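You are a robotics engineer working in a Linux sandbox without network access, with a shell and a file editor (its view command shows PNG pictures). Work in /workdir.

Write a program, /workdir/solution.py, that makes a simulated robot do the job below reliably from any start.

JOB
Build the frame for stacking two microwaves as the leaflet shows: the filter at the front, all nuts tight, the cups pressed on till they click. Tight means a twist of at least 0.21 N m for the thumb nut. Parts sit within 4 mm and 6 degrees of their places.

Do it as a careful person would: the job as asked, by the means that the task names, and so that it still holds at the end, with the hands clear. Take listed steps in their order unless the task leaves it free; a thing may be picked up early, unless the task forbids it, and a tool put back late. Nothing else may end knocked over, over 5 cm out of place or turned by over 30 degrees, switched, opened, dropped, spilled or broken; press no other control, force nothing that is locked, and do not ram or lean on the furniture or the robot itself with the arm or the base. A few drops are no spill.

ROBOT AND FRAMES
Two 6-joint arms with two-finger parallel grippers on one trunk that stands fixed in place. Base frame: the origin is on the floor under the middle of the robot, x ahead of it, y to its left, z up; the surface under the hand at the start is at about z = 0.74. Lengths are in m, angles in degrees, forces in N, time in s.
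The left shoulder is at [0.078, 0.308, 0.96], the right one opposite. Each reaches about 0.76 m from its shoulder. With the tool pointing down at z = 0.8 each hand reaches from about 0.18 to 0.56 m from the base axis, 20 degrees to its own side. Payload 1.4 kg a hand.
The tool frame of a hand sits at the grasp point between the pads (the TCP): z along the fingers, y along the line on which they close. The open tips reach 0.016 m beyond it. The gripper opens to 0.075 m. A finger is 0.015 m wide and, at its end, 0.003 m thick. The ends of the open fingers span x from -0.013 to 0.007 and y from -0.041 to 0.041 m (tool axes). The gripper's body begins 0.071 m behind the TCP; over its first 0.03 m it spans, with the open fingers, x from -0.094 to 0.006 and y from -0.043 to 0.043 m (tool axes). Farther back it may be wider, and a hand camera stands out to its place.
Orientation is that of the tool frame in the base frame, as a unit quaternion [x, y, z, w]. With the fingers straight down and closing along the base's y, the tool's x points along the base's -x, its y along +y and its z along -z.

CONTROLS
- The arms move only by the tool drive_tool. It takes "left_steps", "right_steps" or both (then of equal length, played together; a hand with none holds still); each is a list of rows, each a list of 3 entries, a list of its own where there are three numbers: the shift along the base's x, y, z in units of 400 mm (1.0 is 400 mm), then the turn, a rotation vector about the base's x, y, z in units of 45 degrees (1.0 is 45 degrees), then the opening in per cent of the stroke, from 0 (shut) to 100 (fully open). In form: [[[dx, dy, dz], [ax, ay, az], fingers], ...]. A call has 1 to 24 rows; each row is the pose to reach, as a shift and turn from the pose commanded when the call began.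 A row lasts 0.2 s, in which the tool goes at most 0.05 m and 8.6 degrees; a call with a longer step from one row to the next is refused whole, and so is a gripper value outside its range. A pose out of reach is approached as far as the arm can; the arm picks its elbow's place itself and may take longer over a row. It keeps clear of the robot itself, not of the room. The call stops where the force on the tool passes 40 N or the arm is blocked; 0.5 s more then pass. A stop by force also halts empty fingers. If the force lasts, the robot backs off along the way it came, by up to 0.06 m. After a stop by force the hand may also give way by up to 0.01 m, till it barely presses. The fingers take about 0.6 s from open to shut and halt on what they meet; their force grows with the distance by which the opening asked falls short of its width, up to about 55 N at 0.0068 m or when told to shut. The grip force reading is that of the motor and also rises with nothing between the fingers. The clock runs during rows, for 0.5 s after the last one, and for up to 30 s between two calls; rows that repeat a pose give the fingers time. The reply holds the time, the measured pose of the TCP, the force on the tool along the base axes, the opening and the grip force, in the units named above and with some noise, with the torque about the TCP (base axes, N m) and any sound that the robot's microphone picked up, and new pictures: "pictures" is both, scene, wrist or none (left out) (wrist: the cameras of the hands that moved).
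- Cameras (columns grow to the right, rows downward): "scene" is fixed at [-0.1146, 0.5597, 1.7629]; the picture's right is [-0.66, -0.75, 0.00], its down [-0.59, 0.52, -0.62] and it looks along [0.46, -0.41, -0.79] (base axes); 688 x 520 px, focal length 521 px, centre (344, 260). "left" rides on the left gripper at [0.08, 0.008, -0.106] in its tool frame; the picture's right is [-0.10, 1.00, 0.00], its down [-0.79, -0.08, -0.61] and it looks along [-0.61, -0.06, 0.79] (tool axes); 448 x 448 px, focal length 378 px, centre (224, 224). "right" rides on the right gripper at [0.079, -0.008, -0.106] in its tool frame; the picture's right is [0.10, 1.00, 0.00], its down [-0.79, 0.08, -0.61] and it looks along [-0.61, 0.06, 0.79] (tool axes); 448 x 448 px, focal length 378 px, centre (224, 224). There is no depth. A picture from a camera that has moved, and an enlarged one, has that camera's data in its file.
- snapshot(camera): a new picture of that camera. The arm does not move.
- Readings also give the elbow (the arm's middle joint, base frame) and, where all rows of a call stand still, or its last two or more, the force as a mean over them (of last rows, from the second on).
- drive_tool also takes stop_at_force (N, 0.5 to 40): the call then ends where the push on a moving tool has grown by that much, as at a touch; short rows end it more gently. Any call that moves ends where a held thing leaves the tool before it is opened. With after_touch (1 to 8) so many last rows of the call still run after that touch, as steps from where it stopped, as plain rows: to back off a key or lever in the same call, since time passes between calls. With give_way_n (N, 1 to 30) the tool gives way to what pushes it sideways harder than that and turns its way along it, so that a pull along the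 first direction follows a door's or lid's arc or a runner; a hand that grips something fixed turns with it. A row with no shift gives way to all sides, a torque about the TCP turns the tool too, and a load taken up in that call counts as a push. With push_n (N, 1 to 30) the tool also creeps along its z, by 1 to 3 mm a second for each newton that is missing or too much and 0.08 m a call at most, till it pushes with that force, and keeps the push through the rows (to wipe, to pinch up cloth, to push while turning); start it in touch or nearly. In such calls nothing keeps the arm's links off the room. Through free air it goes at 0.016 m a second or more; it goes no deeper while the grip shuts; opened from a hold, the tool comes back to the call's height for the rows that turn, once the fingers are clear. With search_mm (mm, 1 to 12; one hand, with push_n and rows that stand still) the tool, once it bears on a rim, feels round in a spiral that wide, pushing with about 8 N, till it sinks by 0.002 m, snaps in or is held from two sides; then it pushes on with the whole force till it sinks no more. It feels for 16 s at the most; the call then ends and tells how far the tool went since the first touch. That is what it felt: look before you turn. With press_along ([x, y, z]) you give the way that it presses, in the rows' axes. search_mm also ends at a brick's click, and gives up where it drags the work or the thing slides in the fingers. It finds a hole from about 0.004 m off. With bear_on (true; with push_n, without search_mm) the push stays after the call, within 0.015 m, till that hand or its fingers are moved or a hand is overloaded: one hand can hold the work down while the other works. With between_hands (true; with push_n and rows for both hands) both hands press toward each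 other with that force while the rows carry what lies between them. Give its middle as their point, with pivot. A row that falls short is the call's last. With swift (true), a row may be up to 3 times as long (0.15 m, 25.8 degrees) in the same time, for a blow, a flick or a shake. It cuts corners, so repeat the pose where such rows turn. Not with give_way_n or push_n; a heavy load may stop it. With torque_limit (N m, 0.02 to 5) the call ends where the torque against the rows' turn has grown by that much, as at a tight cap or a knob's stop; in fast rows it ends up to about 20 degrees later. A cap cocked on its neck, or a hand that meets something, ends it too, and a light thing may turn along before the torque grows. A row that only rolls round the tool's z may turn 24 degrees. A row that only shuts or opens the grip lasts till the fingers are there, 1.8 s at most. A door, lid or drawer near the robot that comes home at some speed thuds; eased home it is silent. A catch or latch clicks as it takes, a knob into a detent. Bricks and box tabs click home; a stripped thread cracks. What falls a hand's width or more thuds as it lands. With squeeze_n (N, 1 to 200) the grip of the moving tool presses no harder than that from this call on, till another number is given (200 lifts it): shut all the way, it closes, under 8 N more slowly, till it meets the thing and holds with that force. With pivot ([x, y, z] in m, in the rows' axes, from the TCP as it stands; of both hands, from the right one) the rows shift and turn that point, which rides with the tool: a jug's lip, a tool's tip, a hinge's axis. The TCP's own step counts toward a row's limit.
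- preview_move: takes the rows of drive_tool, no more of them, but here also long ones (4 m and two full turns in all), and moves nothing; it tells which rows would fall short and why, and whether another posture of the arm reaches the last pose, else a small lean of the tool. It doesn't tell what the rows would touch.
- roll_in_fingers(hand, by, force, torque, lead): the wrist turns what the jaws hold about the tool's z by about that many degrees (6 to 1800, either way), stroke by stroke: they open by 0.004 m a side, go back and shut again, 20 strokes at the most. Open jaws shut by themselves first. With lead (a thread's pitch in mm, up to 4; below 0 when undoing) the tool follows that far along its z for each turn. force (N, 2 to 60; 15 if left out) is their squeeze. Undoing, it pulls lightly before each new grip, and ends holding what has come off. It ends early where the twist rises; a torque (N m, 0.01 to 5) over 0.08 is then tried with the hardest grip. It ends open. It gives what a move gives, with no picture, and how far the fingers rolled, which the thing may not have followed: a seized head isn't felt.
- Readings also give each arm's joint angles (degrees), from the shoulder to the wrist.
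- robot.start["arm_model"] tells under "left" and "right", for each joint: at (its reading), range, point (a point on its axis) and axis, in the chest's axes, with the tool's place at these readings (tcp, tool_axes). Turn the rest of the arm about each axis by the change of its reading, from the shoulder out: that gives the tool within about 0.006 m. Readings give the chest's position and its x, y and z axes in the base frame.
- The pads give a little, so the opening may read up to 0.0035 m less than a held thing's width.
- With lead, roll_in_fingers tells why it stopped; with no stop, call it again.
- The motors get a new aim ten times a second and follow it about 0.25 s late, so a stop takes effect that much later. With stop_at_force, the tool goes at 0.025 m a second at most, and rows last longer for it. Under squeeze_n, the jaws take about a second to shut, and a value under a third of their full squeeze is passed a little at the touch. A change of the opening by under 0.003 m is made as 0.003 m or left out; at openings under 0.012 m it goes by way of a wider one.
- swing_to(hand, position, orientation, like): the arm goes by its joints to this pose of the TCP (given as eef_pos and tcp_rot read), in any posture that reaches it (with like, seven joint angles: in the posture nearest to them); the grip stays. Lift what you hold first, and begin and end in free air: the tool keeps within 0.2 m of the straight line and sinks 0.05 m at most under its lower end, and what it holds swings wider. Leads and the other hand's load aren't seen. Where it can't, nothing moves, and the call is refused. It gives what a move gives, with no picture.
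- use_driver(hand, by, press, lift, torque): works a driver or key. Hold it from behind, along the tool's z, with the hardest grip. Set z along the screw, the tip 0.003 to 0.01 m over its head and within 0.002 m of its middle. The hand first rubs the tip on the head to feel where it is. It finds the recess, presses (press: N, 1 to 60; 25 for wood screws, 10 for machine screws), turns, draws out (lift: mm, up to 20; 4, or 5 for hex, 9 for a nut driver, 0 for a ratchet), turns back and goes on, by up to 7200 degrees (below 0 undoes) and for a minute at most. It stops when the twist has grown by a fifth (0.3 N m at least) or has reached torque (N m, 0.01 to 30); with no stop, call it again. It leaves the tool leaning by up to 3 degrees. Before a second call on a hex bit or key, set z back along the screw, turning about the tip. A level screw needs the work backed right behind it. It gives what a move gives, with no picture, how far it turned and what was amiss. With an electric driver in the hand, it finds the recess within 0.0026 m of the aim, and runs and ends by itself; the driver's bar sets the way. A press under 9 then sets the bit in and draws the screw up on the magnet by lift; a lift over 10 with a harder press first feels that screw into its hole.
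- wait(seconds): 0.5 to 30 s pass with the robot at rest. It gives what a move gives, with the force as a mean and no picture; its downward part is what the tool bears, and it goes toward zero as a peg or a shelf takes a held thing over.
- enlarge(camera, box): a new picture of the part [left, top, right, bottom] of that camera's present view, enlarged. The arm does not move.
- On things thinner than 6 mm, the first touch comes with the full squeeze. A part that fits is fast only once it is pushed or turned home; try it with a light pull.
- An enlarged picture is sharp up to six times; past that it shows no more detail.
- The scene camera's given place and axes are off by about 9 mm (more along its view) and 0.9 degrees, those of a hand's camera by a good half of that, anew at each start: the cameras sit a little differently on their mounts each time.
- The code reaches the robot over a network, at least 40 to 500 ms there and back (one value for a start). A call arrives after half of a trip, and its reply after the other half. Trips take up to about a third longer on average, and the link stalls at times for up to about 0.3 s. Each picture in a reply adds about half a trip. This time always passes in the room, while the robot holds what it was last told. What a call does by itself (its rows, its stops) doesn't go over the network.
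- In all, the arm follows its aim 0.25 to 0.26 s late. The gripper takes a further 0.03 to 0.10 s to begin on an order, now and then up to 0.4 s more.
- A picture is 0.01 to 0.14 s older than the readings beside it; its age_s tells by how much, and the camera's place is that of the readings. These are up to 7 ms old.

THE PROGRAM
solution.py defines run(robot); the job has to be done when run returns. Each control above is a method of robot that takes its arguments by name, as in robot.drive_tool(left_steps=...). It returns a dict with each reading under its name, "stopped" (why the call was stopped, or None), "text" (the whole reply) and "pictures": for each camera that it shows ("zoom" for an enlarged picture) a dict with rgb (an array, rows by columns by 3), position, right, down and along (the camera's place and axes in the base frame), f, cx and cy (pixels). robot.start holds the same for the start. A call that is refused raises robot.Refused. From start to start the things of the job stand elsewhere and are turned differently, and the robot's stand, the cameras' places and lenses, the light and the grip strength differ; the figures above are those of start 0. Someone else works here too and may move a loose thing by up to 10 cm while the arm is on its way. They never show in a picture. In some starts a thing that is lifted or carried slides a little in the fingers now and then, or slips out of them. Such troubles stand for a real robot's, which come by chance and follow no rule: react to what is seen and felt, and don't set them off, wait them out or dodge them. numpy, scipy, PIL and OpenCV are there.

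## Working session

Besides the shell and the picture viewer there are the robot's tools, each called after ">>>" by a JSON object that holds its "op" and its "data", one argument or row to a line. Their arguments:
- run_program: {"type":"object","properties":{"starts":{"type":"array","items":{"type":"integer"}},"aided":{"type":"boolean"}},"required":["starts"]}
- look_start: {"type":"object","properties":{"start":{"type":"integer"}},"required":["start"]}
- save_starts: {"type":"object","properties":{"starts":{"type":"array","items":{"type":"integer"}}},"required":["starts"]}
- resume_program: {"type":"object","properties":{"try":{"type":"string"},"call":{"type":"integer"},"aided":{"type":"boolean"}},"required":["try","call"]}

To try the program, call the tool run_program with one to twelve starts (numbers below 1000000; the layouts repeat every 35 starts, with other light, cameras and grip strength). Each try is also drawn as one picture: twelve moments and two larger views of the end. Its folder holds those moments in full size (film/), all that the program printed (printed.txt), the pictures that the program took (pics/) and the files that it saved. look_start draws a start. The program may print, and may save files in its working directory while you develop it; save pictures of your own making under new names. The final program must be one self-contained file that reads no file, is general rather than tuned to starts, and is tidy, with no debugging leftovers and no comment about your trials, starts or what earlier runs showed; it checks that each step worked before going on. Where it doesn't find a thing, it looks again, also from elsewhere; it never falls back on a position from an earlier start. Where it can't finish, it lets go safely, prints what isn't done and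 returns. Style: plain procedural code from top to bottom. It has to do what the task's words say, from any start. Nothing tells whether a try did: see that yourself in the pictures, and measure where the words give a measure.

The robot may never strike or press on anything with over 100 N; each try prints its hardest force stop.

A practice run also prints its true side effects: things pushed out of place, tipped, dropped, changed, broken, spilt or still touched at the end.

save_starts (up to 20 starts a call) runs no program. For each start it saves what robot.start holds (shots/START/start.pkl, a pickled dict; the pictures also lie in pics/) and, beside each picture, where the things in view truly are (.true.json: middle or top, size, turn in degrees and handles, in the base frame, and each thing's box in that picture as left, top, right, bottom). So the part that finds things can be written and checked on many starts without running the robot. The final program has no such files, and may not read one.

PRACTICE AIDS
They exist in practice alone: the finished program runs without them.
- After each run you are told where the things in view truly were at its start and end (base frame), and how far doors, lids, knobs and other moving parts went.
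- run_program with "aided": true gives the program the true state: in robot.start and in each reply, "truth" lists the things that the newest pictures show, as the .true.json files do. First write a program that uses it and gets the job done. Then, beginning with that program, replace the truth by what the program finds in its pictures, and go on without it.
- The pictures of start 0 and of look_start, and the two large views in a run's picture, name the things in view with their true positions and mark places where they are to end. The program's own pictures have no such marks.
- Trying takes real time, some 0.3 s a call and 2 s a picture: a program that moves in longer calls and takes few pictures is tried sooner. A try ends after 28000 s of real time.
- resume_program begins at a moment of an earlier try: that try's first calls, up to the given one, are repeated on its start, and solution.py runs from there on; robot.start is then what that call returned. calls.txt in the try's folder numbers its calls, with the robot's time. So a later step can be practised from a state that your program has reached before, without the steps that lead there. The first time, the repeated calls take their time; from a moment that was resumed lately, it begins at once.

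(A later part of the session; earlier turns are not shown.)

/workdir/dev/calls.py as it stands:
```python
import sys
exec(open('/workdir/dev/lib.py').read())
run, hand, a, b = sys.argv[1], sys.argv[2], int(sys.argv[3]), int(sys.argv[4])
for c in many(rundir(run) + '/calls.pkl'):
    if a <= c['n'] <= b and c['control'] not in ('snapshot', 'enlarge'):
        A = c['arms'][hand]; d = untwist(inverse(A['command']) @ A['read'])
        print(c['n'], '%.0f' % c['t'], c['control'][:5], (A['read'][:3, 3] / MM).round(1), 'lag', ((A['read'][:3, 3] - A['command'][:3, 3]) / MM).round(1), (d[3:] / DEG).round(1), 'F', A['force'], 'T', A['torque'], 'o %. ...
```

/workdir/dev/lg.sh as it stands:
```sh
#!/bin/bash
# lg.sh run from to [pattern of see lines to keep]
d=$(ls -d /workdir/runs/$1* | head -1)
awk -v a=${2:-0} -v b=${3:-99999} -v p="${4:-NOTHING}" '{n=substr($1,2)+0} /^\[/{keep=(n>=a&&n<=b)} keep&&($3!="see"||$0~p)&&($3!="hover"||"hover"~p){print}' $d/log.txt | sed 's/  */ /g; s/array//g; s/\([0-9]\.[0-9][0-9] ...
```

```bash
cd /workdir; ls runs/038_start16 runs/038_start16/film | head -40; tail -30 runs/038_start16/printed.txt | cut -c1-300; dev/lg.sh 038_start3 300 470 "long vent"
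```

```text
runs/038_start16:
calls.pkl
calls.txt
ck
film
film.png
log.txt
pics
printed.txt
solution.py
v

runs/038_start16/film:
00_0s.png
01_80s.png
02_177s.png
03_344s.png
04_664s.png
05_914s.png
06_1264s.png
07_1731s.png
08_2361s.png
09_2764s.png
10_3231s.png
11_3669s.png
[300 570s] CHECKPOINT 4 pillar real 486
[303 573s] FOLLOW 0.38 0.96 n 112 (-4.02 2.50 -0.13 | 0.03 0.06 0.29)
[303 573s] see 0303 right long vent 1 OK sup 0.82 n 504 sur 1.6 (4.40 3.90 0.38 | -0.44 -0.05 0.84) 
[307 581s] see 0307 left long vent 1 OK sup 0.86 n 457 sur 3.5 (-0.50 -1.30 0.43 | -0.45 -0.16 -0.29) 
[307 581s] grasp long vent 1 22 10.7 ('left', 'steep 35', 3, 'lean 27', ([-5., 0., 23.]), ([ 5., 72., 47., 31., 71., 96.]))
[311 588s] see 0311 left long vent 1 OK sup 0.95 n 371 sur 1.0 (-1.68 -0.91 0.31 | 1.55 0.37 -0.38) rank 1
[311 588s] grasp long vent 1 22 11.1 ('left', 'steep 36', 3, 'lean 30', ([-5., 0., 18.]), ([ 6., 73., 48., 29., 71., 96.]))
[316 597s] closed long vent 1 2.6 of 3.0 58.0 (2.12 -0.73 -1.72 | -0.37 0.45 -0.21)
[317 600s] lifted [-14.92 6.10 -42.79] [ -4.30 3.36 -11.89] [ 1.8 -0.1 -3.8]
[319 601s] see 0319 left long vent 1 OK sup 0.87 n 116 sur 0.0 (1.16 -0.75 0.04 | -0.45 -4.87 0.19) rank 0
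[322 605s] see 0322 left long vent 1 OK sup 0.92 n 118 sur 0.0 (0.17 -0.28 -1.52 | -0.68 -0.73 -0.11) rank 0
[325 612s] see 0325 right long vent 1 OK sup 0.84 n 357 sur 4.0 (-2.11 -1.99 2.43 | -0.28 0.33 -0.25) rank 0
[328 616s] see 0328 right long vent 1 OK sup 0.91 n 361 sur 3.2 (2.03 1.04 -1.51 | 0.23 0.39 0.37) rank 1
[332 620s] see 0332 left long vent 1 OK sup 0.91 n 116 sur 0.0 (-0.05 -0.20 -0.01 | -0.21 -0.10 -0.10) rank 0
[334 621s] see 0334 right long vent 1 OK sup 0.91 n 380 sur 3.3 (0.25 -0.14 0.65 | 0.01 0.11 0.18) rank 0
[334 621s] at [[-4.2, -0.8, 64.9], [-3.9, -0.8, 63.0]] [-0.6 0.2 -1.7]
[343 642s] see 0343 right long vent 1 OK sup 0.90 n 378 sur 2.1 (-0.12 -0.28 0.36 | -0.18 -0.22 -0.00) rank 0
[343 642s] at [[3.2, -3.3, 50.6], [2.9, -3.3, 45.5]] [-1.9 -0.2 0.5]
[346 649s] see 0346 right long vent 1 OK sup 0.93 n 377 sur 2.0 (-0.02 -0.05 0.04 | -0.01 0.09 0.10) rank 0
[346 649s] at [[3.8, -6.9, 51.4], [3.4, -7.2, 36.4]] [ 3.7 -0.3 0.2]
[349 656s] see 0349 right long vent 1 OK sup 0.91 n 384 sur 3.9 (-0.92 0.15 -0.41 | 0.00 0.22 0.04) rank 0
[349 656s] at [[5.0, -9.0, 50.3], [3.7, -9.4, 31.8]] [ 5.2 -0.4 -0.4]
[353 660s] see 0353 left long vent 1 OK sup 0.92 n 116 sur 0.0 (0.03 -0.12 -0.10 | -0.13 -0.10 -0.03) rank 0
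[355 661s] see 0355 right long vent 1 OK sup 0.92 n 370 sur 1.4 (-0.11 0.28 0.00 | 0.12 0.07 -0.05) rank 0
[355 661s] at [[-2.2, -1.4, 67.0], [-2.4, -1.4, 62.9]] [-1.8 -0.1 -1.9]
[364 682s] see 0364 right long vent 1 OK sup 0.93 n 364 sur 3.7 (0.95 -0.43 0.25 | -0.11 -0.41 -0.02) rank 0
[364 682s] at [[2.3, 3.3, 47.0], [0.4, 3.3, 51.9]] [1. 0.3 0.4]
[367 688s] see 0367 right long vent 1 OK sup 0.90 n 352 sur 1.4 (-0.67 0.17 -0.59 | 0.22 -1.27 -0.13) rank 1
[367 688s] at [[2.3, 4.0, 35.7], [2.8, 3.7, 51.7]] [ 0.2 0.2 -1.3]
[370 696s] see 0370 right long vent 1 OK sup 0.92 n 360 sur 2.1 (0.20 0.03 -0.10 | 0.06 -0.28 -0.05) rank 0
[370 696s] at [[2.5, 3.0, 34.6], [2.5, 2.7, 51.3]] [ 3.7 -0.9 0.1]
[374 700s] see 0374 left long vent 1 OK sup 0.95 n 118 sur 0.0 (0.33 -0.38 -0.69 | -0.63 -1.74 0.27) rank 1
[376 702s] see 0376 right long vent 1 OK sup 0.92 n 359 sur 0.9 (-0.17 0.06 0.45 | -0.04 -0.08 0.08) rank 0
[376 702s] at [[0.7, 0.8, 68.7], [-0.0, 0.8, 64.6]] [ 0.1 -0.5 -0.7]
[385 722s] see 0385 right long vent 1 OK sup 0.91 n 362 sur 4.4 (0.54 -0.02 0.11 | -0.01 -0.67 -0.08) rank 0
[385 722s] at [[1.8, 2.1, 44.5], [-1.0, 2.0, 51.8]] [0.7 0.1 1.3]
[388 729s] see 0388 right long vent 1 OK sup 0.91 n 358 sur 1.4 (0.39 -0.31 -0.55 | 0.03 -1.03 -0.01) rank 1
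[388 729s] at [[2.1, 2.1, 34.9], [-0.2, 1.7, 51.7]] [0.8 0.2 0.6]
[391 736s] see 0391 right long vent 1 OK sup 0.90 n 355 sur 2.5 (0.46 0.14 -0.06 | 0.06 -0.28 -0.03) rank 0
[391 736s] at [[2.2, 0.9, 34.6], [1.1, 0.7, 47.5]] [ 3.4 -0.1 -0.7]
[394 739s] see 0394 right long vent 1 OK sup 0.91 n 353 sur 1.8 (0.25 -0.26 0.19 | -0.01 0.07 -0.00) rank 0
[394 739s] at [[1.7, 0.0, 34.8], [1.0, -0.1, 43.5]] [3.2 1. 0.2]
[400 747s] FOLLOW 0.67 0.68 n 634 (1.03 -0.09 -0.77 | -0.04 0.07 -0.06)
[400 747s] FOLLOW 0.67 0.68 n 634 (1.02 -0.08 -0.73 | -0.04 0.07 -0.06)
[400 747s] see 0400 right long vent 1 BAD sup 0.50 n 460 sur 2.4 (-0.78 -0.57 -0.82 | 1.32 0.15 -0.11) 
[400 747s] see 0400 right long vent 1 OK sup 0.89 n 476 sur 2.7 (0.68 -1.86 14.72 | -0.29 3.52 0.09) rank 1
[400 747s] SEATED? long vent 1 True [[2.2, -0.4, 27.9], [1.6, -1.2, 1.5]] 3.52
[400 747s] SETBACK a long vent does not sit in its place
[404 754s] see 0404 right long vent 1 OK sup 0.89 n 514 sur 1.0 (0.02 -0.17 0.29 | 0.09 -0.03 -0.02) 
[408 762s] see 0408 left long vent 1 OK sup 0.89 n 409 sur 3.2 (0.09 0.34 -0.89 | -0.23 0.04 0.07) 
[408 762s] grasp long vent 1 22 4.9 ('left', 'steep 27', 3, 'lean 6', ([-5., 0., 18.]), ([ 7., 68., 51., 52., 65., 97.]))
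[412 768s] see 0412 left long vent 1 OK sup 0.83 n 253 sur 1.4 (0.02 -0.35 0.06 | -0.14 -0.08 -0.11) rank 0
[412 768s] grasp long vent 1 22 4.6 ('left', 'steep 27', 3, 'lean 6', ([-5., 0., 18.]), ([ 7., 68., 51., 52., 65., 97.]))
[416 774s] closed long vent 1 2.6 of 3.0 57.9 (2.89 3.23 -3.18 | -1.07 -0.16 -0.41)
[417 776s] lifted [ -5.11 4.09 -13.65] [-4.96 1.32 -2.21] [-6.8 1.7 -1.7]
[419 778s] see 0419 left long vent 1 OK sup 0.91 n 117 sur 0.0 (0.33 -0.52 -0.54 | -0.24 -1.24 -0.18) rank 0
[422 781s] see 0422 left long vent 1 OK sup 0.97 n 118 sur 0.0 (0.63 -0.35 -1.42 | -0.48 -2.48 0.16) rank 0
[425 788s] see 0425 right long vent 1 OK sup 0.90 n 340 sur 1.1 (-2.39 0.10 0.45 | 0.04 0.42 0.04) rank 0
[428 792s] see 0428 right long vent 1 OK sup 0.92 n 354 sur 2.5 (-0.12 -0.66 -0.66 | 0.08 0.17 0.06) rank 0
[432 796s] see 0432 left long vent 1 OK sup 0.98 n 116 sur 0.0 (0.41 -0.28 -0.74 | -0.42 -1.75 0.08) rank 1
[434 798s] see 0434 right long vent 1 OK sup 0.93 n 365 sur 0.7 (-0.06 -0.13 -0.05 | -0.05 0.29 -0.05) rank 0
[434 798s] at [[-2.2, -1.2, 65.7], [-1.8, -1.3, 62.2]] [-0.4 0.2 -1.6]
[441 812s] see 0441 right long vent 1 OK sup 0.91 n 365 sur 2.8 (0.04 0.13 -0.24 | -0.27 -0.00 0.15) rank 0
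[441 812s] at [[2.0, 0.6, 45.9], [1.9, 0.6, 45.7]] [-0.7 -0.6 -1.3]
[444 816s] see 0444 right long vent 1 OK sup 0.89 n 366 sur 0.6 (0.08 -0.05 0.07 | 0.01 0.02 -0.02) rank 0
[444 816s] at [[1.6, 0.1, 43.5], [1.7, 0.1, 43.2]] [-0.5 -1. 0.3]
[450 823s] FOLLOW 0.66 0.68 n 634 (0.45 0.05 -0.11 | -0.00 -0.01 -0.02)
[450 823s] FOLLOW 0.66 0.66 n 629 (0.22 -0.47 -0.76 | -0.05 -0.02 0.16)
[450 823s] see 0450 right long vent 1 BAD sup 0.53 n 462 sur 2.6 (-0.25 -0.18 1.78 | -0.92 -0.26 0.18) 
[450 823s] see 0450 right long vent 1 OK sup 0.87 n 472 sur 2.6 (1.34 -0.80 14.05 | -0.62 3.52 0.28) rank 1
[450 823s] SEATED? long vent 1 True [[2.0, 0.3, 27.2], [0.1, -0.5, 0.9]] 3.57
[450 823s] SETBACK a long vent does not sit in its place
[454 830s] see 0454 right long vent 1 OK sup 0.91 n 509 sur 0.9 (-0.08 0.27 0.20 | 0.06 0.08 0.01) 
[458 838s] see 0458 left long vent 1 OK sup 0.88 n 405 sur 2.8 (-0.18 -0.00 0.33 | -0.30 -0.04 -0.16) 
[458 838s] grasp long vent 1 22 4.8 ('left', 'steep 27', 3, 'lean 6', ([-5., 0., 18.]), ([ 7., 67., 53., 51., 65., 97.]))
[462 844s] see 0462 left long vent 1 OK sup 0.83 n 253 sur 1.0 (0.11 -0.28 -0.04 | -0.13 -0.11 0.01) rank 0
[462 844s] grasp long vent 1 22 4.5 ('left', 'steep 27', 3, 'lean 6', ([-5., 0., 18.]), ([ 7., 67., 53., 51., 65., 97.]))
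[466 851s] closed long vent 1 2.6 of 3.0 57.3 (2.09 2.29 -2.77 | -0.49 0.22 -0.12)
[467 853s] lifted [ -6.12 4.12 -20.69 ] [-2.96 1.83 1.17] [ 1.6 0.6 -3.2]
[469 854s] see 0469 left long vent 1 OK sup 0.91 n 116 sur 0.0 (0.19 -0.47 -0.33 | -0.17 -0.74 -0.22) rank 0
```

View /workdir/start0/pics/000_scene.png

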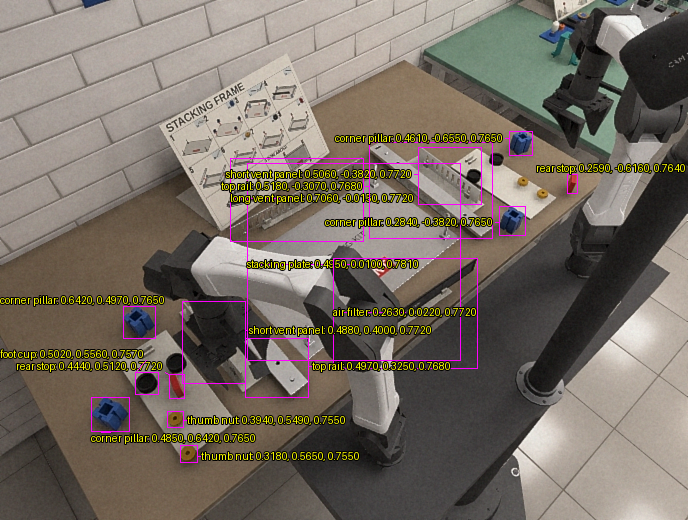

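```bash
cd /workdir; dev/lg.sh 038_start16 738 1070 | grep -v FOLLOW | cut -c1-130 | head -120
```

```text
[738 1168s] CHECKPOINT 10 rail real 1030
[738 1168s] grasp nut 3 24 0.7 ('left', 'steep 4', 29, 'lean 0', ([ 0., 0., 14.]), ([-37., 33., 114., 32., 87., -78.]))
[742 1177s] grasp nut 3 24 0.6 ('left', 'steep 1', 28, 'lean 0', ([ 0., -0., 14.]), ([-34., 34., 114., 32., 92., -80.]))
[746 1186s] closed nut 3 29.5 of 27.6 15.9 (-0.25 -0.68 3.64 | 0.07 -0.43 0.05)
[747 1189s] lifted [-2.63 -2.02 -4.32] [ 0.16 -1.26 -2.21 ] [ 3.8 0.9 -1.5]
[756 1199s] at [[-0.6, 1.4, 20.6]] [-2. 1.2 -0.5]
[763 1218s] at [[0.7, -1.3, 8.1]] [ 0.3 -0.1 0.5]
[764 1220s] at [[0.9, -0.9, 3.8]] [-0.5 0.5 0.4]
[770 1228s] SEATED? nut 3 True [[0.4, -0.0, 2.0]] 4.21
[770 1228s] strokes 15 23
[777 1248s] stroke 0 8.5 [-0.4 -0.3 -0.6] 29.1 13.7 0.05 [-2.6 -0.5 -0.8]
[781 1264s] stroke 1 7.9 [1.3 0.2 0.7] 29.1 13.2 0.03 [-4.2 -0.2 1.1]
[785 1280s] stroke 2 7.4 [-0.6 -0.2 1.8] 28.8 11.9 0.04 [-1. -1.2 1.4]
[789 1296s] stroke 3 6.8 [-0.9 0. -1. ] 29.5 12.3 0.01 [-4. 0.2 -0.2]
[795 1314s] stroke 4 6.5 [-0.1 0.1 -0.5] 28.8 12.6 0.06 [-2.6 -1. 0.1]
[799 1330s] stroke 5 6.0 [ 1.1 -0. 0.8] 29.5 11.5 0.06 [-2.6 -0.7 -0.4]
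[803 1347s] stroke 6 5.4 [-1.3 0.6 -0.1] 28.8 16.2 0.05 [-3.9 -0.5 0.6]
[807 1364s] stroke 7 4.8 [ 0.7 -0. 0.1] 29.5 10.9 0.04 [-3. -2.1 -0.9]
[813 1383s] stroke 8 4.3 [-0.6 -0.5 -0.6] 28.8 15.1 0.03 [-3.2 0.1 -0.1]
[817 1399s] stroke 9 3.7 [-0.3 -0.2 -0.3] 29.5 11.9 0.09 [-0.8 -0.3 0.2]
[821 1416s] stroke 10 3.1 [ 0.5 -0.2 0.5] 28.8 12.9 0.06 [-4.3 0.1 0.3]
[825 1434s] stroke 11 2.5 [-0.4 0.6 -0.2] 29.5 13.5 0.03 [-3. 0.1 0.5]
[831 1452s] stroke 12 2.1 [ 1. -0.1 0.3] 28.8 11.2 0.06 [-3.2 -0.1 0.9]
[835 1464s] REPLY drive_tool stopped in row 10 (left hand): the torque grew by the amount asked; the commanded pose is now the mea
[835 1464s] stroke 13 1.5 [ 0.4 0.1 -0.3] 28.5 34.1 -0.12 [-1.9 -0.2 -0.6]
[839 1470s] twist [0.36, 0.32, 0.27] 28.5 33.4
[844 1475s] SEATED? nut 3 True [[-0.1, -0.4, 1.2]] 3.38
[845 1477s] CHECKPOINT 11 nut real 1411
[845 1477s] grasp nut 2 24 0.4 ('left', 'steep 1', 28, 'lean 0', ([ 0., 0., 14.]), ([-46., 32., 117., 32., 91., -35.]))
[851 1486s] grasp nut 2 24 0.4 ('left', 'steep 1', 29, 'lean 0', ([ 0., -0., 14.]), ([-46., 33., 116., 32., 91., -30.]))
[855 1494s] closed nut 2 29.1 of 28.6 16.1 (1.26 -0.12 1.52 | -0.20 0.53 -0.03)
[856 1496s] lifted [-2.95 -3.10 -4.61] [-0.43 -2.67 -1.10] [-1. -0.9 -0.7]
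[865 1505s] at [[-3.2, 0.9, 21.4]] [-0.7 -1. -0.2]
[868 1513s] at [[0.1, -0.3, 6.3]] [-1.5 0.4 0.4]
[874 1520s] SEATED? nut 2 True [[-1.0, -0.4, 1.6]] 2.11
[874 1520s] strokes 5 23
[882 1540s] stroke 0 7.5 [-1.1 1.2 -2.6] 29.5 14.2 0.07 [ 3. -1.1 -0.3]
[886 1558s] stroke 1 6.9 [-0.4 0.6 1.3] 28.8 11.3 0.06 [ 1.5 -0.6 1.6]
[890 1574s] stroke 2 6.3 [ 1.2 -0.1 0.4] 29.5 14.2 0.06 [ 1.9 -2.1 1. ]
[894 1591s] stroke 3 5.7 [-0.9 -0.3 0.5] 28.8 10.8 0.09 [2.8 0.4 0.4]
[900 1609s] stroke 4 5.4 [-0.3 -1.1 -0.3] 29.5 14.1 0.02 [ 1.6 -0.3 1.7]
[904 1626s] stroke 5 4.8 [-0.1 2. 0.4] 28.8 13.1 0.06 [ 0.2 -0.4 1.4]
[908 1641s] stroke 6 4.2 [ 0.2 -1.7 0.2] 29.5 14.5 0.02 [ 2.3 -0.1 1.9]
[912 1658s] stroke 7 3.6 [ 0.3 -0.6 -0. ] 28.8 12.0 0.08 [ 1.5 -0.1 1. ]
[918 1678s] stroke 8 3.2 [ 0.3 1.1 -0.7] 29.5 12.6 0.04 [ 2.3 -0.2 0.4]
[922 1693s] stroke 9 2.6 [-0.1 0.4 1. ] 28.8 10.2 0.05 [ 1.7 -1.1 2.4]
[926 1711s] stroke 10 2.1 [-0.7 -0.4 0.4] 29.5 13.8 0.07 [ 2.1 -0.8 0.9]
[930 1724s] stroke 11 1.5 [-1.4 0.3 -1.3] 28.5 35.1 0.05 [ 0. -0.6 2.9]
[936 1739s] stroke 12 0.9 [0.4 1.2 0.3] 28.8 36.7 -0.02 [ 0.1 -0.6 1.9]
[940 1750s] REPLY drive_tool stopped in row 8 (left hand): the torque grew by the amount asked; the commanded pose is now the meas
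[940 1750s] stroke 13 0.3 [ 1.9 -0.2 0.6] 28.5 36.1 -0.04 [ 1.1 -0.3 0. ]
[944 1756s] twist [0.32, 0.26, 0.26] 28.5 36.0
[948 1762s] REPLY drive_tool stopped in row 3 (left hand): the torque grew by the amount asked; the commanded pose is now the meas
[948 1762s] stroke 14 -0.3 [-0.2 -1.7 -0.9] 28.5 33.4 -0.09 [ 1.3 -0.4 0.2]
[952 1767s] twist [0.31, 0.25, 0.24] 28.5 32.8
[956 1772s] REPLY drive_tool stopped in row 2 (left hand): the torque grew by the amount asked; the commanded pose is now the meas
[956 1772s] stroke 15 -0.9 [ 0.7 -0.4 -0.6] 29.1 35.8 -0.08 [ 1.4 -0.9 1. ]
[960 1778s] twist [0.17, 0.22, 0.17] 28.79 35.7
[966 1784s] REPLY drive_tool stopped in row 3 (left hand): the torque grew by the amount asked; the commanded pose is now the meas
[966 1784s] stroke 16 0.3 [-1.4 -0.2 0.4] 29.1 36.5 -0.06 [-0.6 -1.1 -0.5]
[970 1789s] twist [0.23, 0.17, 0.21] 28.79 35.9
[974 1794s] REPLY drive_tool stopped in row 3 (left hand): the torque grew by the amount asked; the commanded pose is now the meas
[974 1794s] stroke 17 -0.2 [ 0. -0.2 -0.8] 28.8 36.9 -0.11 [1.8 1.3 0.9]
[978 1799s] twist [0.26, 0.22, 0.16] 28.79 35.1
[984 1810s] REPLY drive_tool stopped in row 3 (left hand): the torque grew by the amount asked; the commanded pose is now the meas
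[984 1810s] stroke 18 -0.8 [ 3.7 -1.6 3.1] 28.2 33.2 -0.08 [ 0.2 -0.6 -0.3]
[988 1816s] twist [0.31, 0.23, 0.21] 28.2 33.2
[994 1826s] REPLY drive_tool stopped in row 3 (left hand): the torque grew by the amount asked; the commanded pose is now the meas
[994 1826s] stroke 19 -1.4 [-2.8 0.4 -2. ] 28.8 37.5 -0.08 [1. 0.5 0.6]
[998 1832s] twist [0.23, 0.19, 0.16] 28.79 35.8
[1004 1838s] REPLY drive_tool stopped in row 3 (left hand): the torque grew by the amount asked; the commanded pose is now the mea
[1004 1838s] stroke 20 0.4 [-1.2 1.2 -0.4] 28.8 37.5 -0.09 [ 1.2 -0.9 0.1]
[1008 1844s] twist [0.19, 0.21, 0.17] 28.79 36.7
[1012 1848s] REPLY drive_tool stopped in row 3 (left hand): the torque grew by the amount asked; the commanded pose is now the mea
[1012 1848s] stroke 21 -0.2 [-0.4 -0.8 -0.2] 28.5 32.9 -0.07 [0.3 0.9 0. ]
[1016 1854s] twist [0.27, 0.26, 0.25] 28.5 32.8
[1020 1859s] REPLY drive_tool stopped in row 3 (left hand): the torque grew by the amount asked; the commanded pose is now the mea
[1020 1859s] stroke 22 -0.8 [0.5 0.2 0. ] 29.1 36.8 -0.06 [1.7 0. 0.7]
[1024 1864s] twist [0.28, 0.3, 0.2] 28.79 36.3
[1028 1869s] REPLY drive_tool stopped in row 3 (left hand): the torque grew by the amount asked; the commanded pose is now the mea
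[1028 1869s] stroke 23 -1.3 [-0.2 -0.1 1.1] 29.1 36.6 -0.06 [-0.4 0.1 0.6]
[1032 1875s] twist [0.24, 0.22, 0.22] 28.79 36.5
[1038 1881s] REPLY drive_tool stopped in row 2 (left hand): the torque grew by the amount asked; the commanded pose is now the mea
[1038 1881s] stroke 24 0.4 [-0.2 -0.7 -1.5] 29.1 36.6 -0.06 [-0.3 -0.2 -0.9]
[1042 1886s] twist [0.19, 0.26, 0.18] 28.79 36.1
[1046 1891s] REPLY drive_tool stopped in row 3 (left hand): the torque grew by the amount asked; the commanded pose is now the mea
[1046 1891s] stroke 25 -0.2 [-1. 0.4 1.4] 28.8 37.2 -0.11 [ 1.6 -0.3 0.8]
[1050 1896s] twist [0.17, 0.16, 0.14] 28.79 35.6
[1056 1907s] REPLY drive_tool stopped in row 3 (left hand): the torque grew by the amount asked; the commanded pose is now the mea
[1056 1907s] stroke 26 -0.8 [ 3.6 1.3 -1. ] 28.5 33.4 -0.06 [-0.2 0.2 -0.8]
[1060 1912s] twist [0.31, 0.29, 0.27] 28.2 32.4
[1063 1916s] SETBACK a nut does not get tight
[1063 1916s] strokes 5 23
```

```bash
cd /workdir; python3 dev/calls.py 038_start16 left 826 840; echo; python3 dev/calls.py 038_start16 left 936 962;  grep -n "^7[78][0-9]\|^8[23]5" runs/038_start16/calls.txt | cut -c1-200 | head; ls dev/e*.py | xargs head -qn1 | cut -c1-150
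```

```text
826 1435 drive [507.8 228.3 824.5] lag [-0.  -1.4  3.3] [-0.6 -0.2  0.2] F [-2.1 -0.8 -0.4] T [0.0, 0.02, 0.01] o 50.5 0.0
827 1440 drive [506.3 217.4 825.8] lag [ -1.5 -12.3   4.6] [ -43.5    0.2 -159.2] F [-0.8  0.3  0.7] T [-0.01, 0.0, -0.03] o 50.5 0.1
828 1441 wait [506.2 217.5 825.7] lag [ 0.3 -0.1  3.1] [ 0.4  0.2 -0. ] F [-1.3  0.9  0.8] T [-0.01, -0.01, -0.01] o 50.5 0.0
830 1444 drive [505.3 217.9 825.1] lag [-0.6  0.3  2.5] [ 0.3 -0.1  0.1] F [1.2 0.6 1.1] T [0.02, 0.01, -0.01] o 28.8 11.4
831 1452 drive [507.8 228.7 823.9] lag [ 1.9 11.1  1.3] [ 43.3  -1.6 158.7] F [-3.2 -0.1  0.9] T [0.1, -0.02, 0.06] o 28.8 11.2
832 1454 drive [508.  228.7 823.9] lag [ 0.1 -1.   3.1] [-0.7  0.4 -0.1] F [-3.4  0.4 -0.5] T [0.02, -0.03, 0.03] o 49.9 0.1
833 1459 drive [505.4 217.8 824.5] lag [ -2.5 -11.9   3.7] [ -43.2    0.  -159. ] F [-2.4  1.1  0.2] T [-0.03, -0.03, -0.02] o 49.9 0.1
834 1460 drive [505.2 217.4 823.7] lag [-0.  -0.3  1.9] [0.5 0.4 0.1] F [-1.6  0.4  0.6] T [-0.04, 0.03, -0.01] o 29.1 36.7
835 1464 drive [503.5 222.9 823.3] lag [-1.7  5.2  1.5] [16.4 -0.4 56.2] F [-1.9 -0.2 -0.6] T [0.11, 0.07, -0.12] o 28.5 34.1
836 1465 drive [503.5 222.8 823.3] lag [ 0.  -0.1  0. ] [0. 0. 0.] F [-1.  -0.8 -0.6] T [0.08, 0.04, -0.05] o 28.5 33.2
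837 1468 drive [503.5 222.9 823.4] lag [0.  0.  0.1] [0.9 0.4 3.4] F [ 1.3 -0.3 -0.8] T [-0.11, -0.04, 0.36] o 28.5 33.5
838 1468 wait [503.5 222.9 823.4] lag [-0.2 -0.7  0.1] [-0.8  0.5 -3. ] F [ 0.7 -0.3  0.8] T [-0.07, -0.03, 0.32] o 28.5 33.4
839 1470 wait [503.5 222.8 823.4] lag [-0.2 -0.8  0.1] [-0.7  0.5 -2.8] F [ 0.5 -0.1 -0.1] T [-0.16, -0.03, 0.27] o 28.5 33.4
840 1471 drive [503.6 223.6 823.5] lag [-0.1  0.   0.2] [-0.7  0.5 -3.1] F [-2.4  0.4 -1.1] T [-0.01, -0.08, -0.05] o 28.5 33.4

936 1739 drive [248.6 227.2 825.6] lag [ 4.1  1.3 -0.5] [ 16.7  -1.3 164.5] F [ 0.1 -0.6  1.9] T [-0.15, -0.15, -0.02] o 28.8 36.7
937 1740 drive [248.7 228.  825.6] lag [ 3.1 -3.   0.9] [-0.3 -0.8 -0.5] F [ 1.2 -1.   0.2] T [-0.05, -0.03, 0.05] o 49.9 0.1
938 1746 drive [247.2 224.4 825.5] lag [ 1.6 -6.6  0.8] [ -15.6    0.2 -165.1] F [ 0.8 -1.2  0.3] T [-0.02, 0.01, -0.01] o 49.9 0.1
939 1747 drive [245.5 225.1 825.4] lag [1.2 0.1 0.1] [0.2 0.  0.1] F [-0.3 -1.5 -0.4] T [-0.08, -0.19, 0.05] o 28.5 36.3
940 1750 drive [244.4 225.9 825.4] lag [0.1 0.9 0.1] [ 3.8  0.4 40.9] F [ 1.1 -0.3  0. ] T [0.03, -0.01, -0.04] o 28.5 36.1
941 1751 drive [244.4 225.9 825.4] lag [0. 0. 0.] [ 0.  -0.   0.1] F [-0.5 -0.2  0.8] T [0.04, 0.06, -0.01] o 28.5 36.7
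942 1754 drive [244.2 226.1 825.4] lag [-0.2  0.2  0. ] [0.6 0.1 4.2] F [-1.6 -1.1  0.1] T [0.21, 0.03, 0.32] o 28.5 35.8
943 1755 wait [244.2 226.1 825.4] lag [-0.1 -0.4  0. ] [ 0.1  0.2 -2.5] F [-0.7 -1.1  0.2] T [0.21, 0.05, 0.26] o 28.5 35.9
944 1756 wait [244.2 226.1 825.4] lag [-0.1 -0.4  0. ] [ 0.1  0.2 -2.3] F [-1.2 -0.9  0.3] T [0.05, 0.04, 0.26] o 28.5 36.0
945 1757 drive [243.7 227.  825.4] lag [-0.6  0.5  0. ] [ 0.3  0.2 -0.8] F [ 0.2  0.9 -0.4] T [0.02, 0.01, 0.08] o 50.5 0.0
946 1759 drive [245.1 222.9 823.8] lag [ 0.8 -3.6 -1.6] [ -4.1  -0.1 -47.2] F [ 0.9 -0.7  0. ] T [-0.02, 0.0, -0.04] o 50.5 0.0
947 1760 drive [244.8 223.3 823.6] lag [ 1.9 -1.8 -0.7] [0.3 0.2 0.2] F [ 2.9 -1.2 -0.5] T [0.09, 0.26, -0.04] o 29.1 36.0
948 1762 drive [244.4 223.9 823.6] lag [ 1.5 -1.2 -0.7] [ 1.4  0.8 14.3] F [ 1.3 -0.4  0.2] T [-0.03, -0.01, -0.09] o 28.5 33.4
949 1763 drive [244.4 223.8 823.5] lag [ 0.  -0.1 -0.1] [ 0.  -0.   0.1] F [0.7 0.7 0.7] T [-0.12, -0.02, -0.06] o 28.5 33.6
950 1765 drive [243.9 223.7 823.5] lag [-0.5 -0.2 -0.1] [0.4 0.2 4. ] F [-0.4 -0.7 -0.1] T [0.19, 0.22, 0.31] o 28.5 33.2
951 1766 wait [243.9 223.7 823.5] lag [-0.2 -0.8 -0.1] [-0.1  0.3 -2.7] F [-0.6 -0.3  0.7] T [0.2, 0.26, 0.25] o 28.5 32.3
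952 1767 wait [243.9 223.7 823.5] lag [-0.2 -0.8 -0.1] [-0.   0.4 -2.5] F [-1.3 -0.4  0.8] T [0.12, 0.13, 0.24] o 28.5 32.8
953 1768 drive [244.5 223.9 823.4] lag [ 0.4 -0.6 -0.2] [ 0.2  0.2 -1.1] F [-0.6  0.9  0. ] T [-0.04, 0.01, 0.06] o 50.5 0.0
954 1770 drive [245.9 224.  824. ] lag [ 1.8 -0.5  0.4] [ -1.5  -0.8 -21.5] F [ 1.9  0.4 -0.1] T [-0.05, -0.02, 0.01] o 50.5 0.1
955 1771 drive [244.9 224.5 823.9] lag [ 1.8 -2.  -0.7] [ 0.4 -0.3 -0.1] F [ 1.3 -0.9 -0.3] T [0.05, 0.25, 0.01] o 29.1 36.4
956 1772 drive [245.4 224.8 823.9] lag [ 2.3 -1.7 -0.7] [0.4 0.1 2.4] F [ 1.4 -0.9  1. ] T [-0.03, -0.08, -0.08] o 29.1 35.8
957 1773 drive [245.4 224.8 823.9] lag [0. 0. 0.] [0. 0. 0.] F [0.7 1.  0.5] T [-0.01, -0.01, -0.06] o 29.1 37.0
958 1775 drive [245.4 225.4 823.9] lag [0.  0.6 0. ] [ 0.6 -0.2  4.2] F [-2.   0.7 -0.2] T [0.03, 0.15, 0.17] o 28.8 35.6
959 1776 wait [245.4 225.4 823.9] lag [0.2 0.1 0. ] [-0.  -0.  -2.7] F [-1.4  0.9 -0.3] T [0.02, 0.16, 0.22] o 28.8 35.6
960 1778 wait [245.4 225.4 823.9] lag [0.2 0.1 0. ] [-0.  -0.  -2.7] F [0.  0.5 0. ] T [0.03, 0.23, 0.17] o 28.8 35.7
961 1778 drive [244.9 225.7 823.9] lag [-0.3  0.4  0. ] [-0.1 -0.1 -1.6] F [-1.5  0.4 -0.3] T [0.02, 0.02, 0.05] o 49.9 0.1
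962 1780 drive [243.9 224.6 825.3] lag [-1.3 -0.7  1.4] [-0.6  0.5 -9.6] F [ 1.3 -0.1  0.5] T [0.03, -0.01, 0.0] o 49.9 0.0
770:770 1228.2 s snapshot
771:771 1229.9 s drive_tool
772:772 1235.1 s drive_tool
773:773 1236.9 s drive_tool
774:774 1238.0 s wait
775:775 1238.1 s snapshot
776:776 1241.4 s drive_tool
777:777 1247.8 s drive_tool
778:778 1248.7 s drive_tool
779:779 1254.3 s drive_tool
PARK = np.array([-35.0, -15, 95, 75, 90, 0])
def run(robot):
def run(robot):
def run(robot):
def run(robot):
def run(robot):
def run(robot):
def run(robot):
def run(robot):
def run(robot):
def run(robot):
JOB = dict(step=-2)
def run(robot):
def run(robot):
def run(robot):
def run(robot):
SPOTS = [(0.25, 0.42), (0.25, 0.68), (0.45, 0.68), (0.45, 0.42), (0.66, 0.56), (0.66, 0.3)]
def run(robot):
def run(robot):
def run(robot):
def run(robot):
```

```bash
cd /workdir; dev/lg.sh 038_start5 800 935 "nut" | grep -v FOLLOW | cut -c1-130 | head -50; echo ...; dev/lg.sh 038_start5 1020 1100 "nut" | grep -v FOLLOW | cut -c1-130 | tail -22
```

```text
[804 1321s] SEATED? rail 2 True [[-0.8, -0.6, -0.5], [-0.8, -0.3, -0.4]] 0.86
[805 1323s] CHECKPOINT 10 rail real 1088
[805 1323s] grasp nut 3 24 1.3 ('left', 'steep 22', 28, 'lean 0', ([ 1., 0., 15.]), ([-49., 54., 75., 50., 68., -84.]))
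[809 1331s] see 0809 left nut 3 OK sup 0.94 n 83 sur 1.0 (1.69 0.11 2.25 | 1.15 -2.99 -5.80) new ['1.05', '0.97', '0.91'] share 1.
[809 1331s] grasp nut 3 24 1.2 ('left', 'steep 22', 28, 'lean 0', ([ 1., -0., 15.]), ([-49., 52., 79., 45., 68., -79.]))
[813 1340s] closed nut 3 28.7 of 27.6 16.5 (-0.00 -0.41 1.73 | -0.14 -0.23 -0.05)
[814 1342s] lifted [-3.79 -2.03 -9.86] [ 0.48 -2.50 -4.36] [-3.1 -2.2 -1.3]
[816 1343s] see 0816 left nut 3 OK sup 0.96 n 82 sur 0.6 (0.45 0.43 0.20 | 0.26 0.73 1.05) rank 0
[819 1348s] see 0819 left nut 3 OK sup 0.98 n 84 sur 0.6 (0.20 0.00 0.11 | -0.19 -0.14 0.43) rank 0
[823 1352s] see 0823 left nut 3 OK sup 0.94 n 85 sur 0.6 (0.12 0.05 0.11 | 0.14 0.04 -0.49) rank 0
[823 1352s] at [[-2.0, 1.8, 22.5]] [-1.4 0.4 0. ]
[830 1372s] at [[1.3, 0.4, 9.9]] [2. 0.4 1.8]
[831 1374s] at [[1.4, -0.1, 9.6]] [-1.1 -0.6 1.1]
[832 1379s] at [[0.8, -0.2, 0.3]] [-0.8 0.4 -0.8]
[838 1387s] see 0838 left nut 3 OK sup 0.95 n 100 sur 0.6 (0.62 -0.11 0.14 | -0.01 -0.20 -1.37) 
[838 1387s] see 0838 left nut 3 OK sup 0.94 n 100 sur 0.4 (0.20 0.05 0.26 | 0.09 0.10 0.38) rank 0
[838 1387s] SEATED? nut 3 True [[-0.0, 0.6, 0.5]] 0.92
[838 1387s] strokes 35 21
[843 1396s] see 0843 left nut 3 OK sup 0.82 n 108 sur 1.1 (0.07 0.00 0.22 | 0.18 0.10 0.06) 
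[843 1396s] see 0843 left nut 3 OK sup 0.83 n 109 sur 0.3 (-0.04 -0.01 0.02 | 0.19 0.19 0.07) rank 0
[845 1406s] stroke 0 7.5 [-1.6 -0.5 -2.1] 28.7 14.0 0.05 [ 3.4 -0.5 0.5]
[851 1429s] stroke 1 7.0 [5.1 0.9 8.5] 28.7 15.6 0.01 [-1.2 -0.5 -0.8]
[855 1444s] stroke 2 6.5 [ 0.5 1.4 -1. ] 28.7 15.6 0.03 [5.5 1.2 2.7]
[859 1460s] stroke 3 6.0 [ 0.5 -0.4 0.3] 28.7 14.8 0.04 [-5.2 -2.8 -1.7]
[863 1467s] see 0863 left nut 3 BAD sup 0.29 n 109 sur 1.7 (0.03 0.03 0.29 | 0.25 0.04 -0.01) 
[863 1467s] see 0863 left nut 3 OK sup 0.86 n 110 sur 1.3 (0.27 0.02 -1.95 | -0.03 -0.14 -0.03) rank 0
[865 1479s] stroke 4 5.6 [-0.7 -0.3 0.9] 28.7 14.0 0.08 [ 3.9 -0.1 -0.2]
[869 1496s] stroke 5 5.0 [0.9 0. 1. ] 28.7 14.8 0.0 [7.7 3.4 2.7]
[873 1513s] stroke 6 4.5 [ 0.1 1. -0.2] 28.8 14.6 0.08 [-5.3 -1.6 -0.7]
[878 1532s] stroke 7 4.0 [-2.7 -0.6 -1.3] 28.7 15.1 -0.02 [5. 1.6 1.1]
[882 1540s] see 0882 left nut 3 BAD sup 0.28 n 111 sur 0.5 (-0.02 0.05 -0.05 | 0.03 -0.08 -0.04) 
[882 1540s] see 0882 left nut 3 OK sup 0.86 n 103 sur 1.1 (-0.01 0.03 -2.08 | 0.13 0.13 0.05) rank 0
[884 1551s] stroke 8 3.6 [ 1.6 -0. -0.1] 28.7 15.5 0.0 [6.9 1.4 2. ]
[888 1567s] stroke 9 3.1 [-0.3 0.3 0.3] 28.7 15.0 -0.01 [6. 1.2 3.2]
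[892 1583s] stroke 10 2.5 [-0.7 -0.8 -1.2] 28.7 14.6 0.08 [-3.4 -1.5 1.2]
[896 1601s] stroke 11 2.0 [ 1. -0.1 1.9] 28.7 15.4 0.06 [-1.7 -1.3 0.8]
[900 1608s] see 0900 left nut 3 BAD sup 0.30 n 105 sur 3.1 (0.39 -0.06 -0.28 | -0.22 -0.12 0.04) 
[900 1608s] see 0900 left nut 3 OK sup 0.84 n 104 sur 1.4 (-0.24 -0.07 -2.15 | 0.04 -0.09 -0.50) rank 0
[902 1615s] REPLY drive_tool stopped in row 15 (left hand): the torque grew by the amount asked; the commanded pose is now the mea
[902 1615s] stroke 12 1.4 [-0.4 1. 0.1] 28.4 37.2 -0.04 [ 1.5 -0.6 1.1]
[906 1621s] twist [0.11, 0.08, 0.08] 28.40 37.0
[910 1634s] stroke 13 0.9 [1.4 0.3 0.2] 29.1 37.6 -0.01 [8.3 1. 2.7]
[914 1648s] REPLY drive_tool stopped in row 18 (left hand): the torque grew by the amount asked; the commanded pose is now the mea
[914 1648s] stroke 14 0.4 [-0.9 0.8 -0.8] 29.1 35.9 0.04 [-0.6 0.3 0.8]
[918 1654s] twist [0.2, 0.39, 0.19] 29.3 36.2
[922 1663s] REPLY drive_tool stopped in row 2 (left hand): the torque grew by the amount asked; the commanded pose is now the meas
[922 1663s] stroke 15 -0.1 [ 0.3 1.2 -0.2] 28.4 37.2 -0.02 [ 3.2 0.2 -2.3]
[926 1668s] twist [0.18, 0.2, 0.11] 28.40 37.1
[930 1672s] see 0930 left nut 3 BAD sup 0.36 n 101 sur 3.9 (0.17 -0.28 -0.76 | 0.36 0.36 -0.08) 
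[930 1672s] see 0930 left nut 3 OK sup 0.81 n 97 sur 0.9 (-0.09 -0.08 -1.62 | -0.12 -0.09 0.16) rank 0
...
[1053 1852s] see 1053 left nut 2 OK sup 0.92 n 92 sur 1.0 (0.08 0.06 0.03 | 0.19 -0.27 0.67) rank 0
[1057 1856s] see 1057 left nut 2 OK sup 0.93 n 92 sur 0.6 (0.03 0.02 0.04 | -0.02 -0.07 0.56) rank 0
[1057 1856s] at [[-1.5, -1.1, 22.1]] [-0.6 0.4 0.2]
[1064 1876s] at [[0.5, -0.0, 6.1]] [-0.8 -0.1 1.1]
[1070 1884s] see 1070 left nut 2 OK sup 0.75 n 93 sur 1.9 (0.07 0.46 0.46 | 1.44 1.27 4.92) 
[1070 1884s] see 1070 left nut 2 OK sup 0.77 n 92 sur 1.4 (0.05 0.11 0.27 | 0.00 -0.03 3.24) rank 0
[1070 1884s] SEATED? nut 2 True [[0.0, -0.5, 0.8]] 7.24
[1070 1884s] SETBACK a nut does not sit in its place
[1070 1884s] grasp nut 2 24 0.2 ('left', 'steep 2', 29, 'lean 0', ([ 0., 0., 11.]), ([-12., 15., 125., 40., 88., 55.]))
[1074 1888s] see 1074 left nut 2 OK sup 0.73 n 90 sur 0.9 (0.04 -0.11 -0.03 | 0.09 -0.05 1.00) rank 0
[1074 1888s] grasp nut 2 24 0.2 ('left', 'steep 2', 29, 'lean 0', ([ 0., 0., 11.]), ([-12., 15., 125., 40., 88., 56.]))
[1079 1899s] closed nut 2 29.3 of 28.6 16.0 (0.90 0.21 3.05 | -0.14 0.02 -0.19)
[1080 1901s] lifted [-1.35 0.56 -3.84] [ 0.33 0.37 -2.27] [ 1.7 -0.5 -0.7]
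[1082 1902s] see 1082 left nut 2 OK sup 0.99 n 95 sur 1.0 (0.05 -0.06 -0.36 | 0.10 -0.31 4.61) rank 0
[1085 1905s] see 1085 left nut 2 OK sup 0.93 n 95 sur 0.6 (-0.03 -0.11 -0.15 | -0.41 0.11 0.03) rank 0
[1089 1909s] see 1089 left nut 2 OK sup 0.91 n 95 sur 0.4 (0.00 -0.04 -0.04 | -0.10 -0.06 0.28) rank 0
[1089 1909s] at [[-2.2, -0.8, 21.6]] [-0.2 -0.3 0.5]
[1094 1923s] at [[-0.5, 0.1, 5.3]] [ 0.2 -0.3 -0.4]
[1100 1931s] see 1100 left nut 2 OK sup 0.81 n 91 sur 0.8 (0.34 0.20 -0.47 | 0.12 -1.10 -1.53) 
[1100 1931s] see 1100 left nut 2 OK sup 0.76 n 91 sur 0.5 (0.03 0.04 0.02 | 0.13 -0.19 -0.58) rank 0
[1100 1931s] SEATED? nut 2 True [[-0.5, -0.2, 1.1]] 2.31
[1100 1931s] strokes 15 23
```

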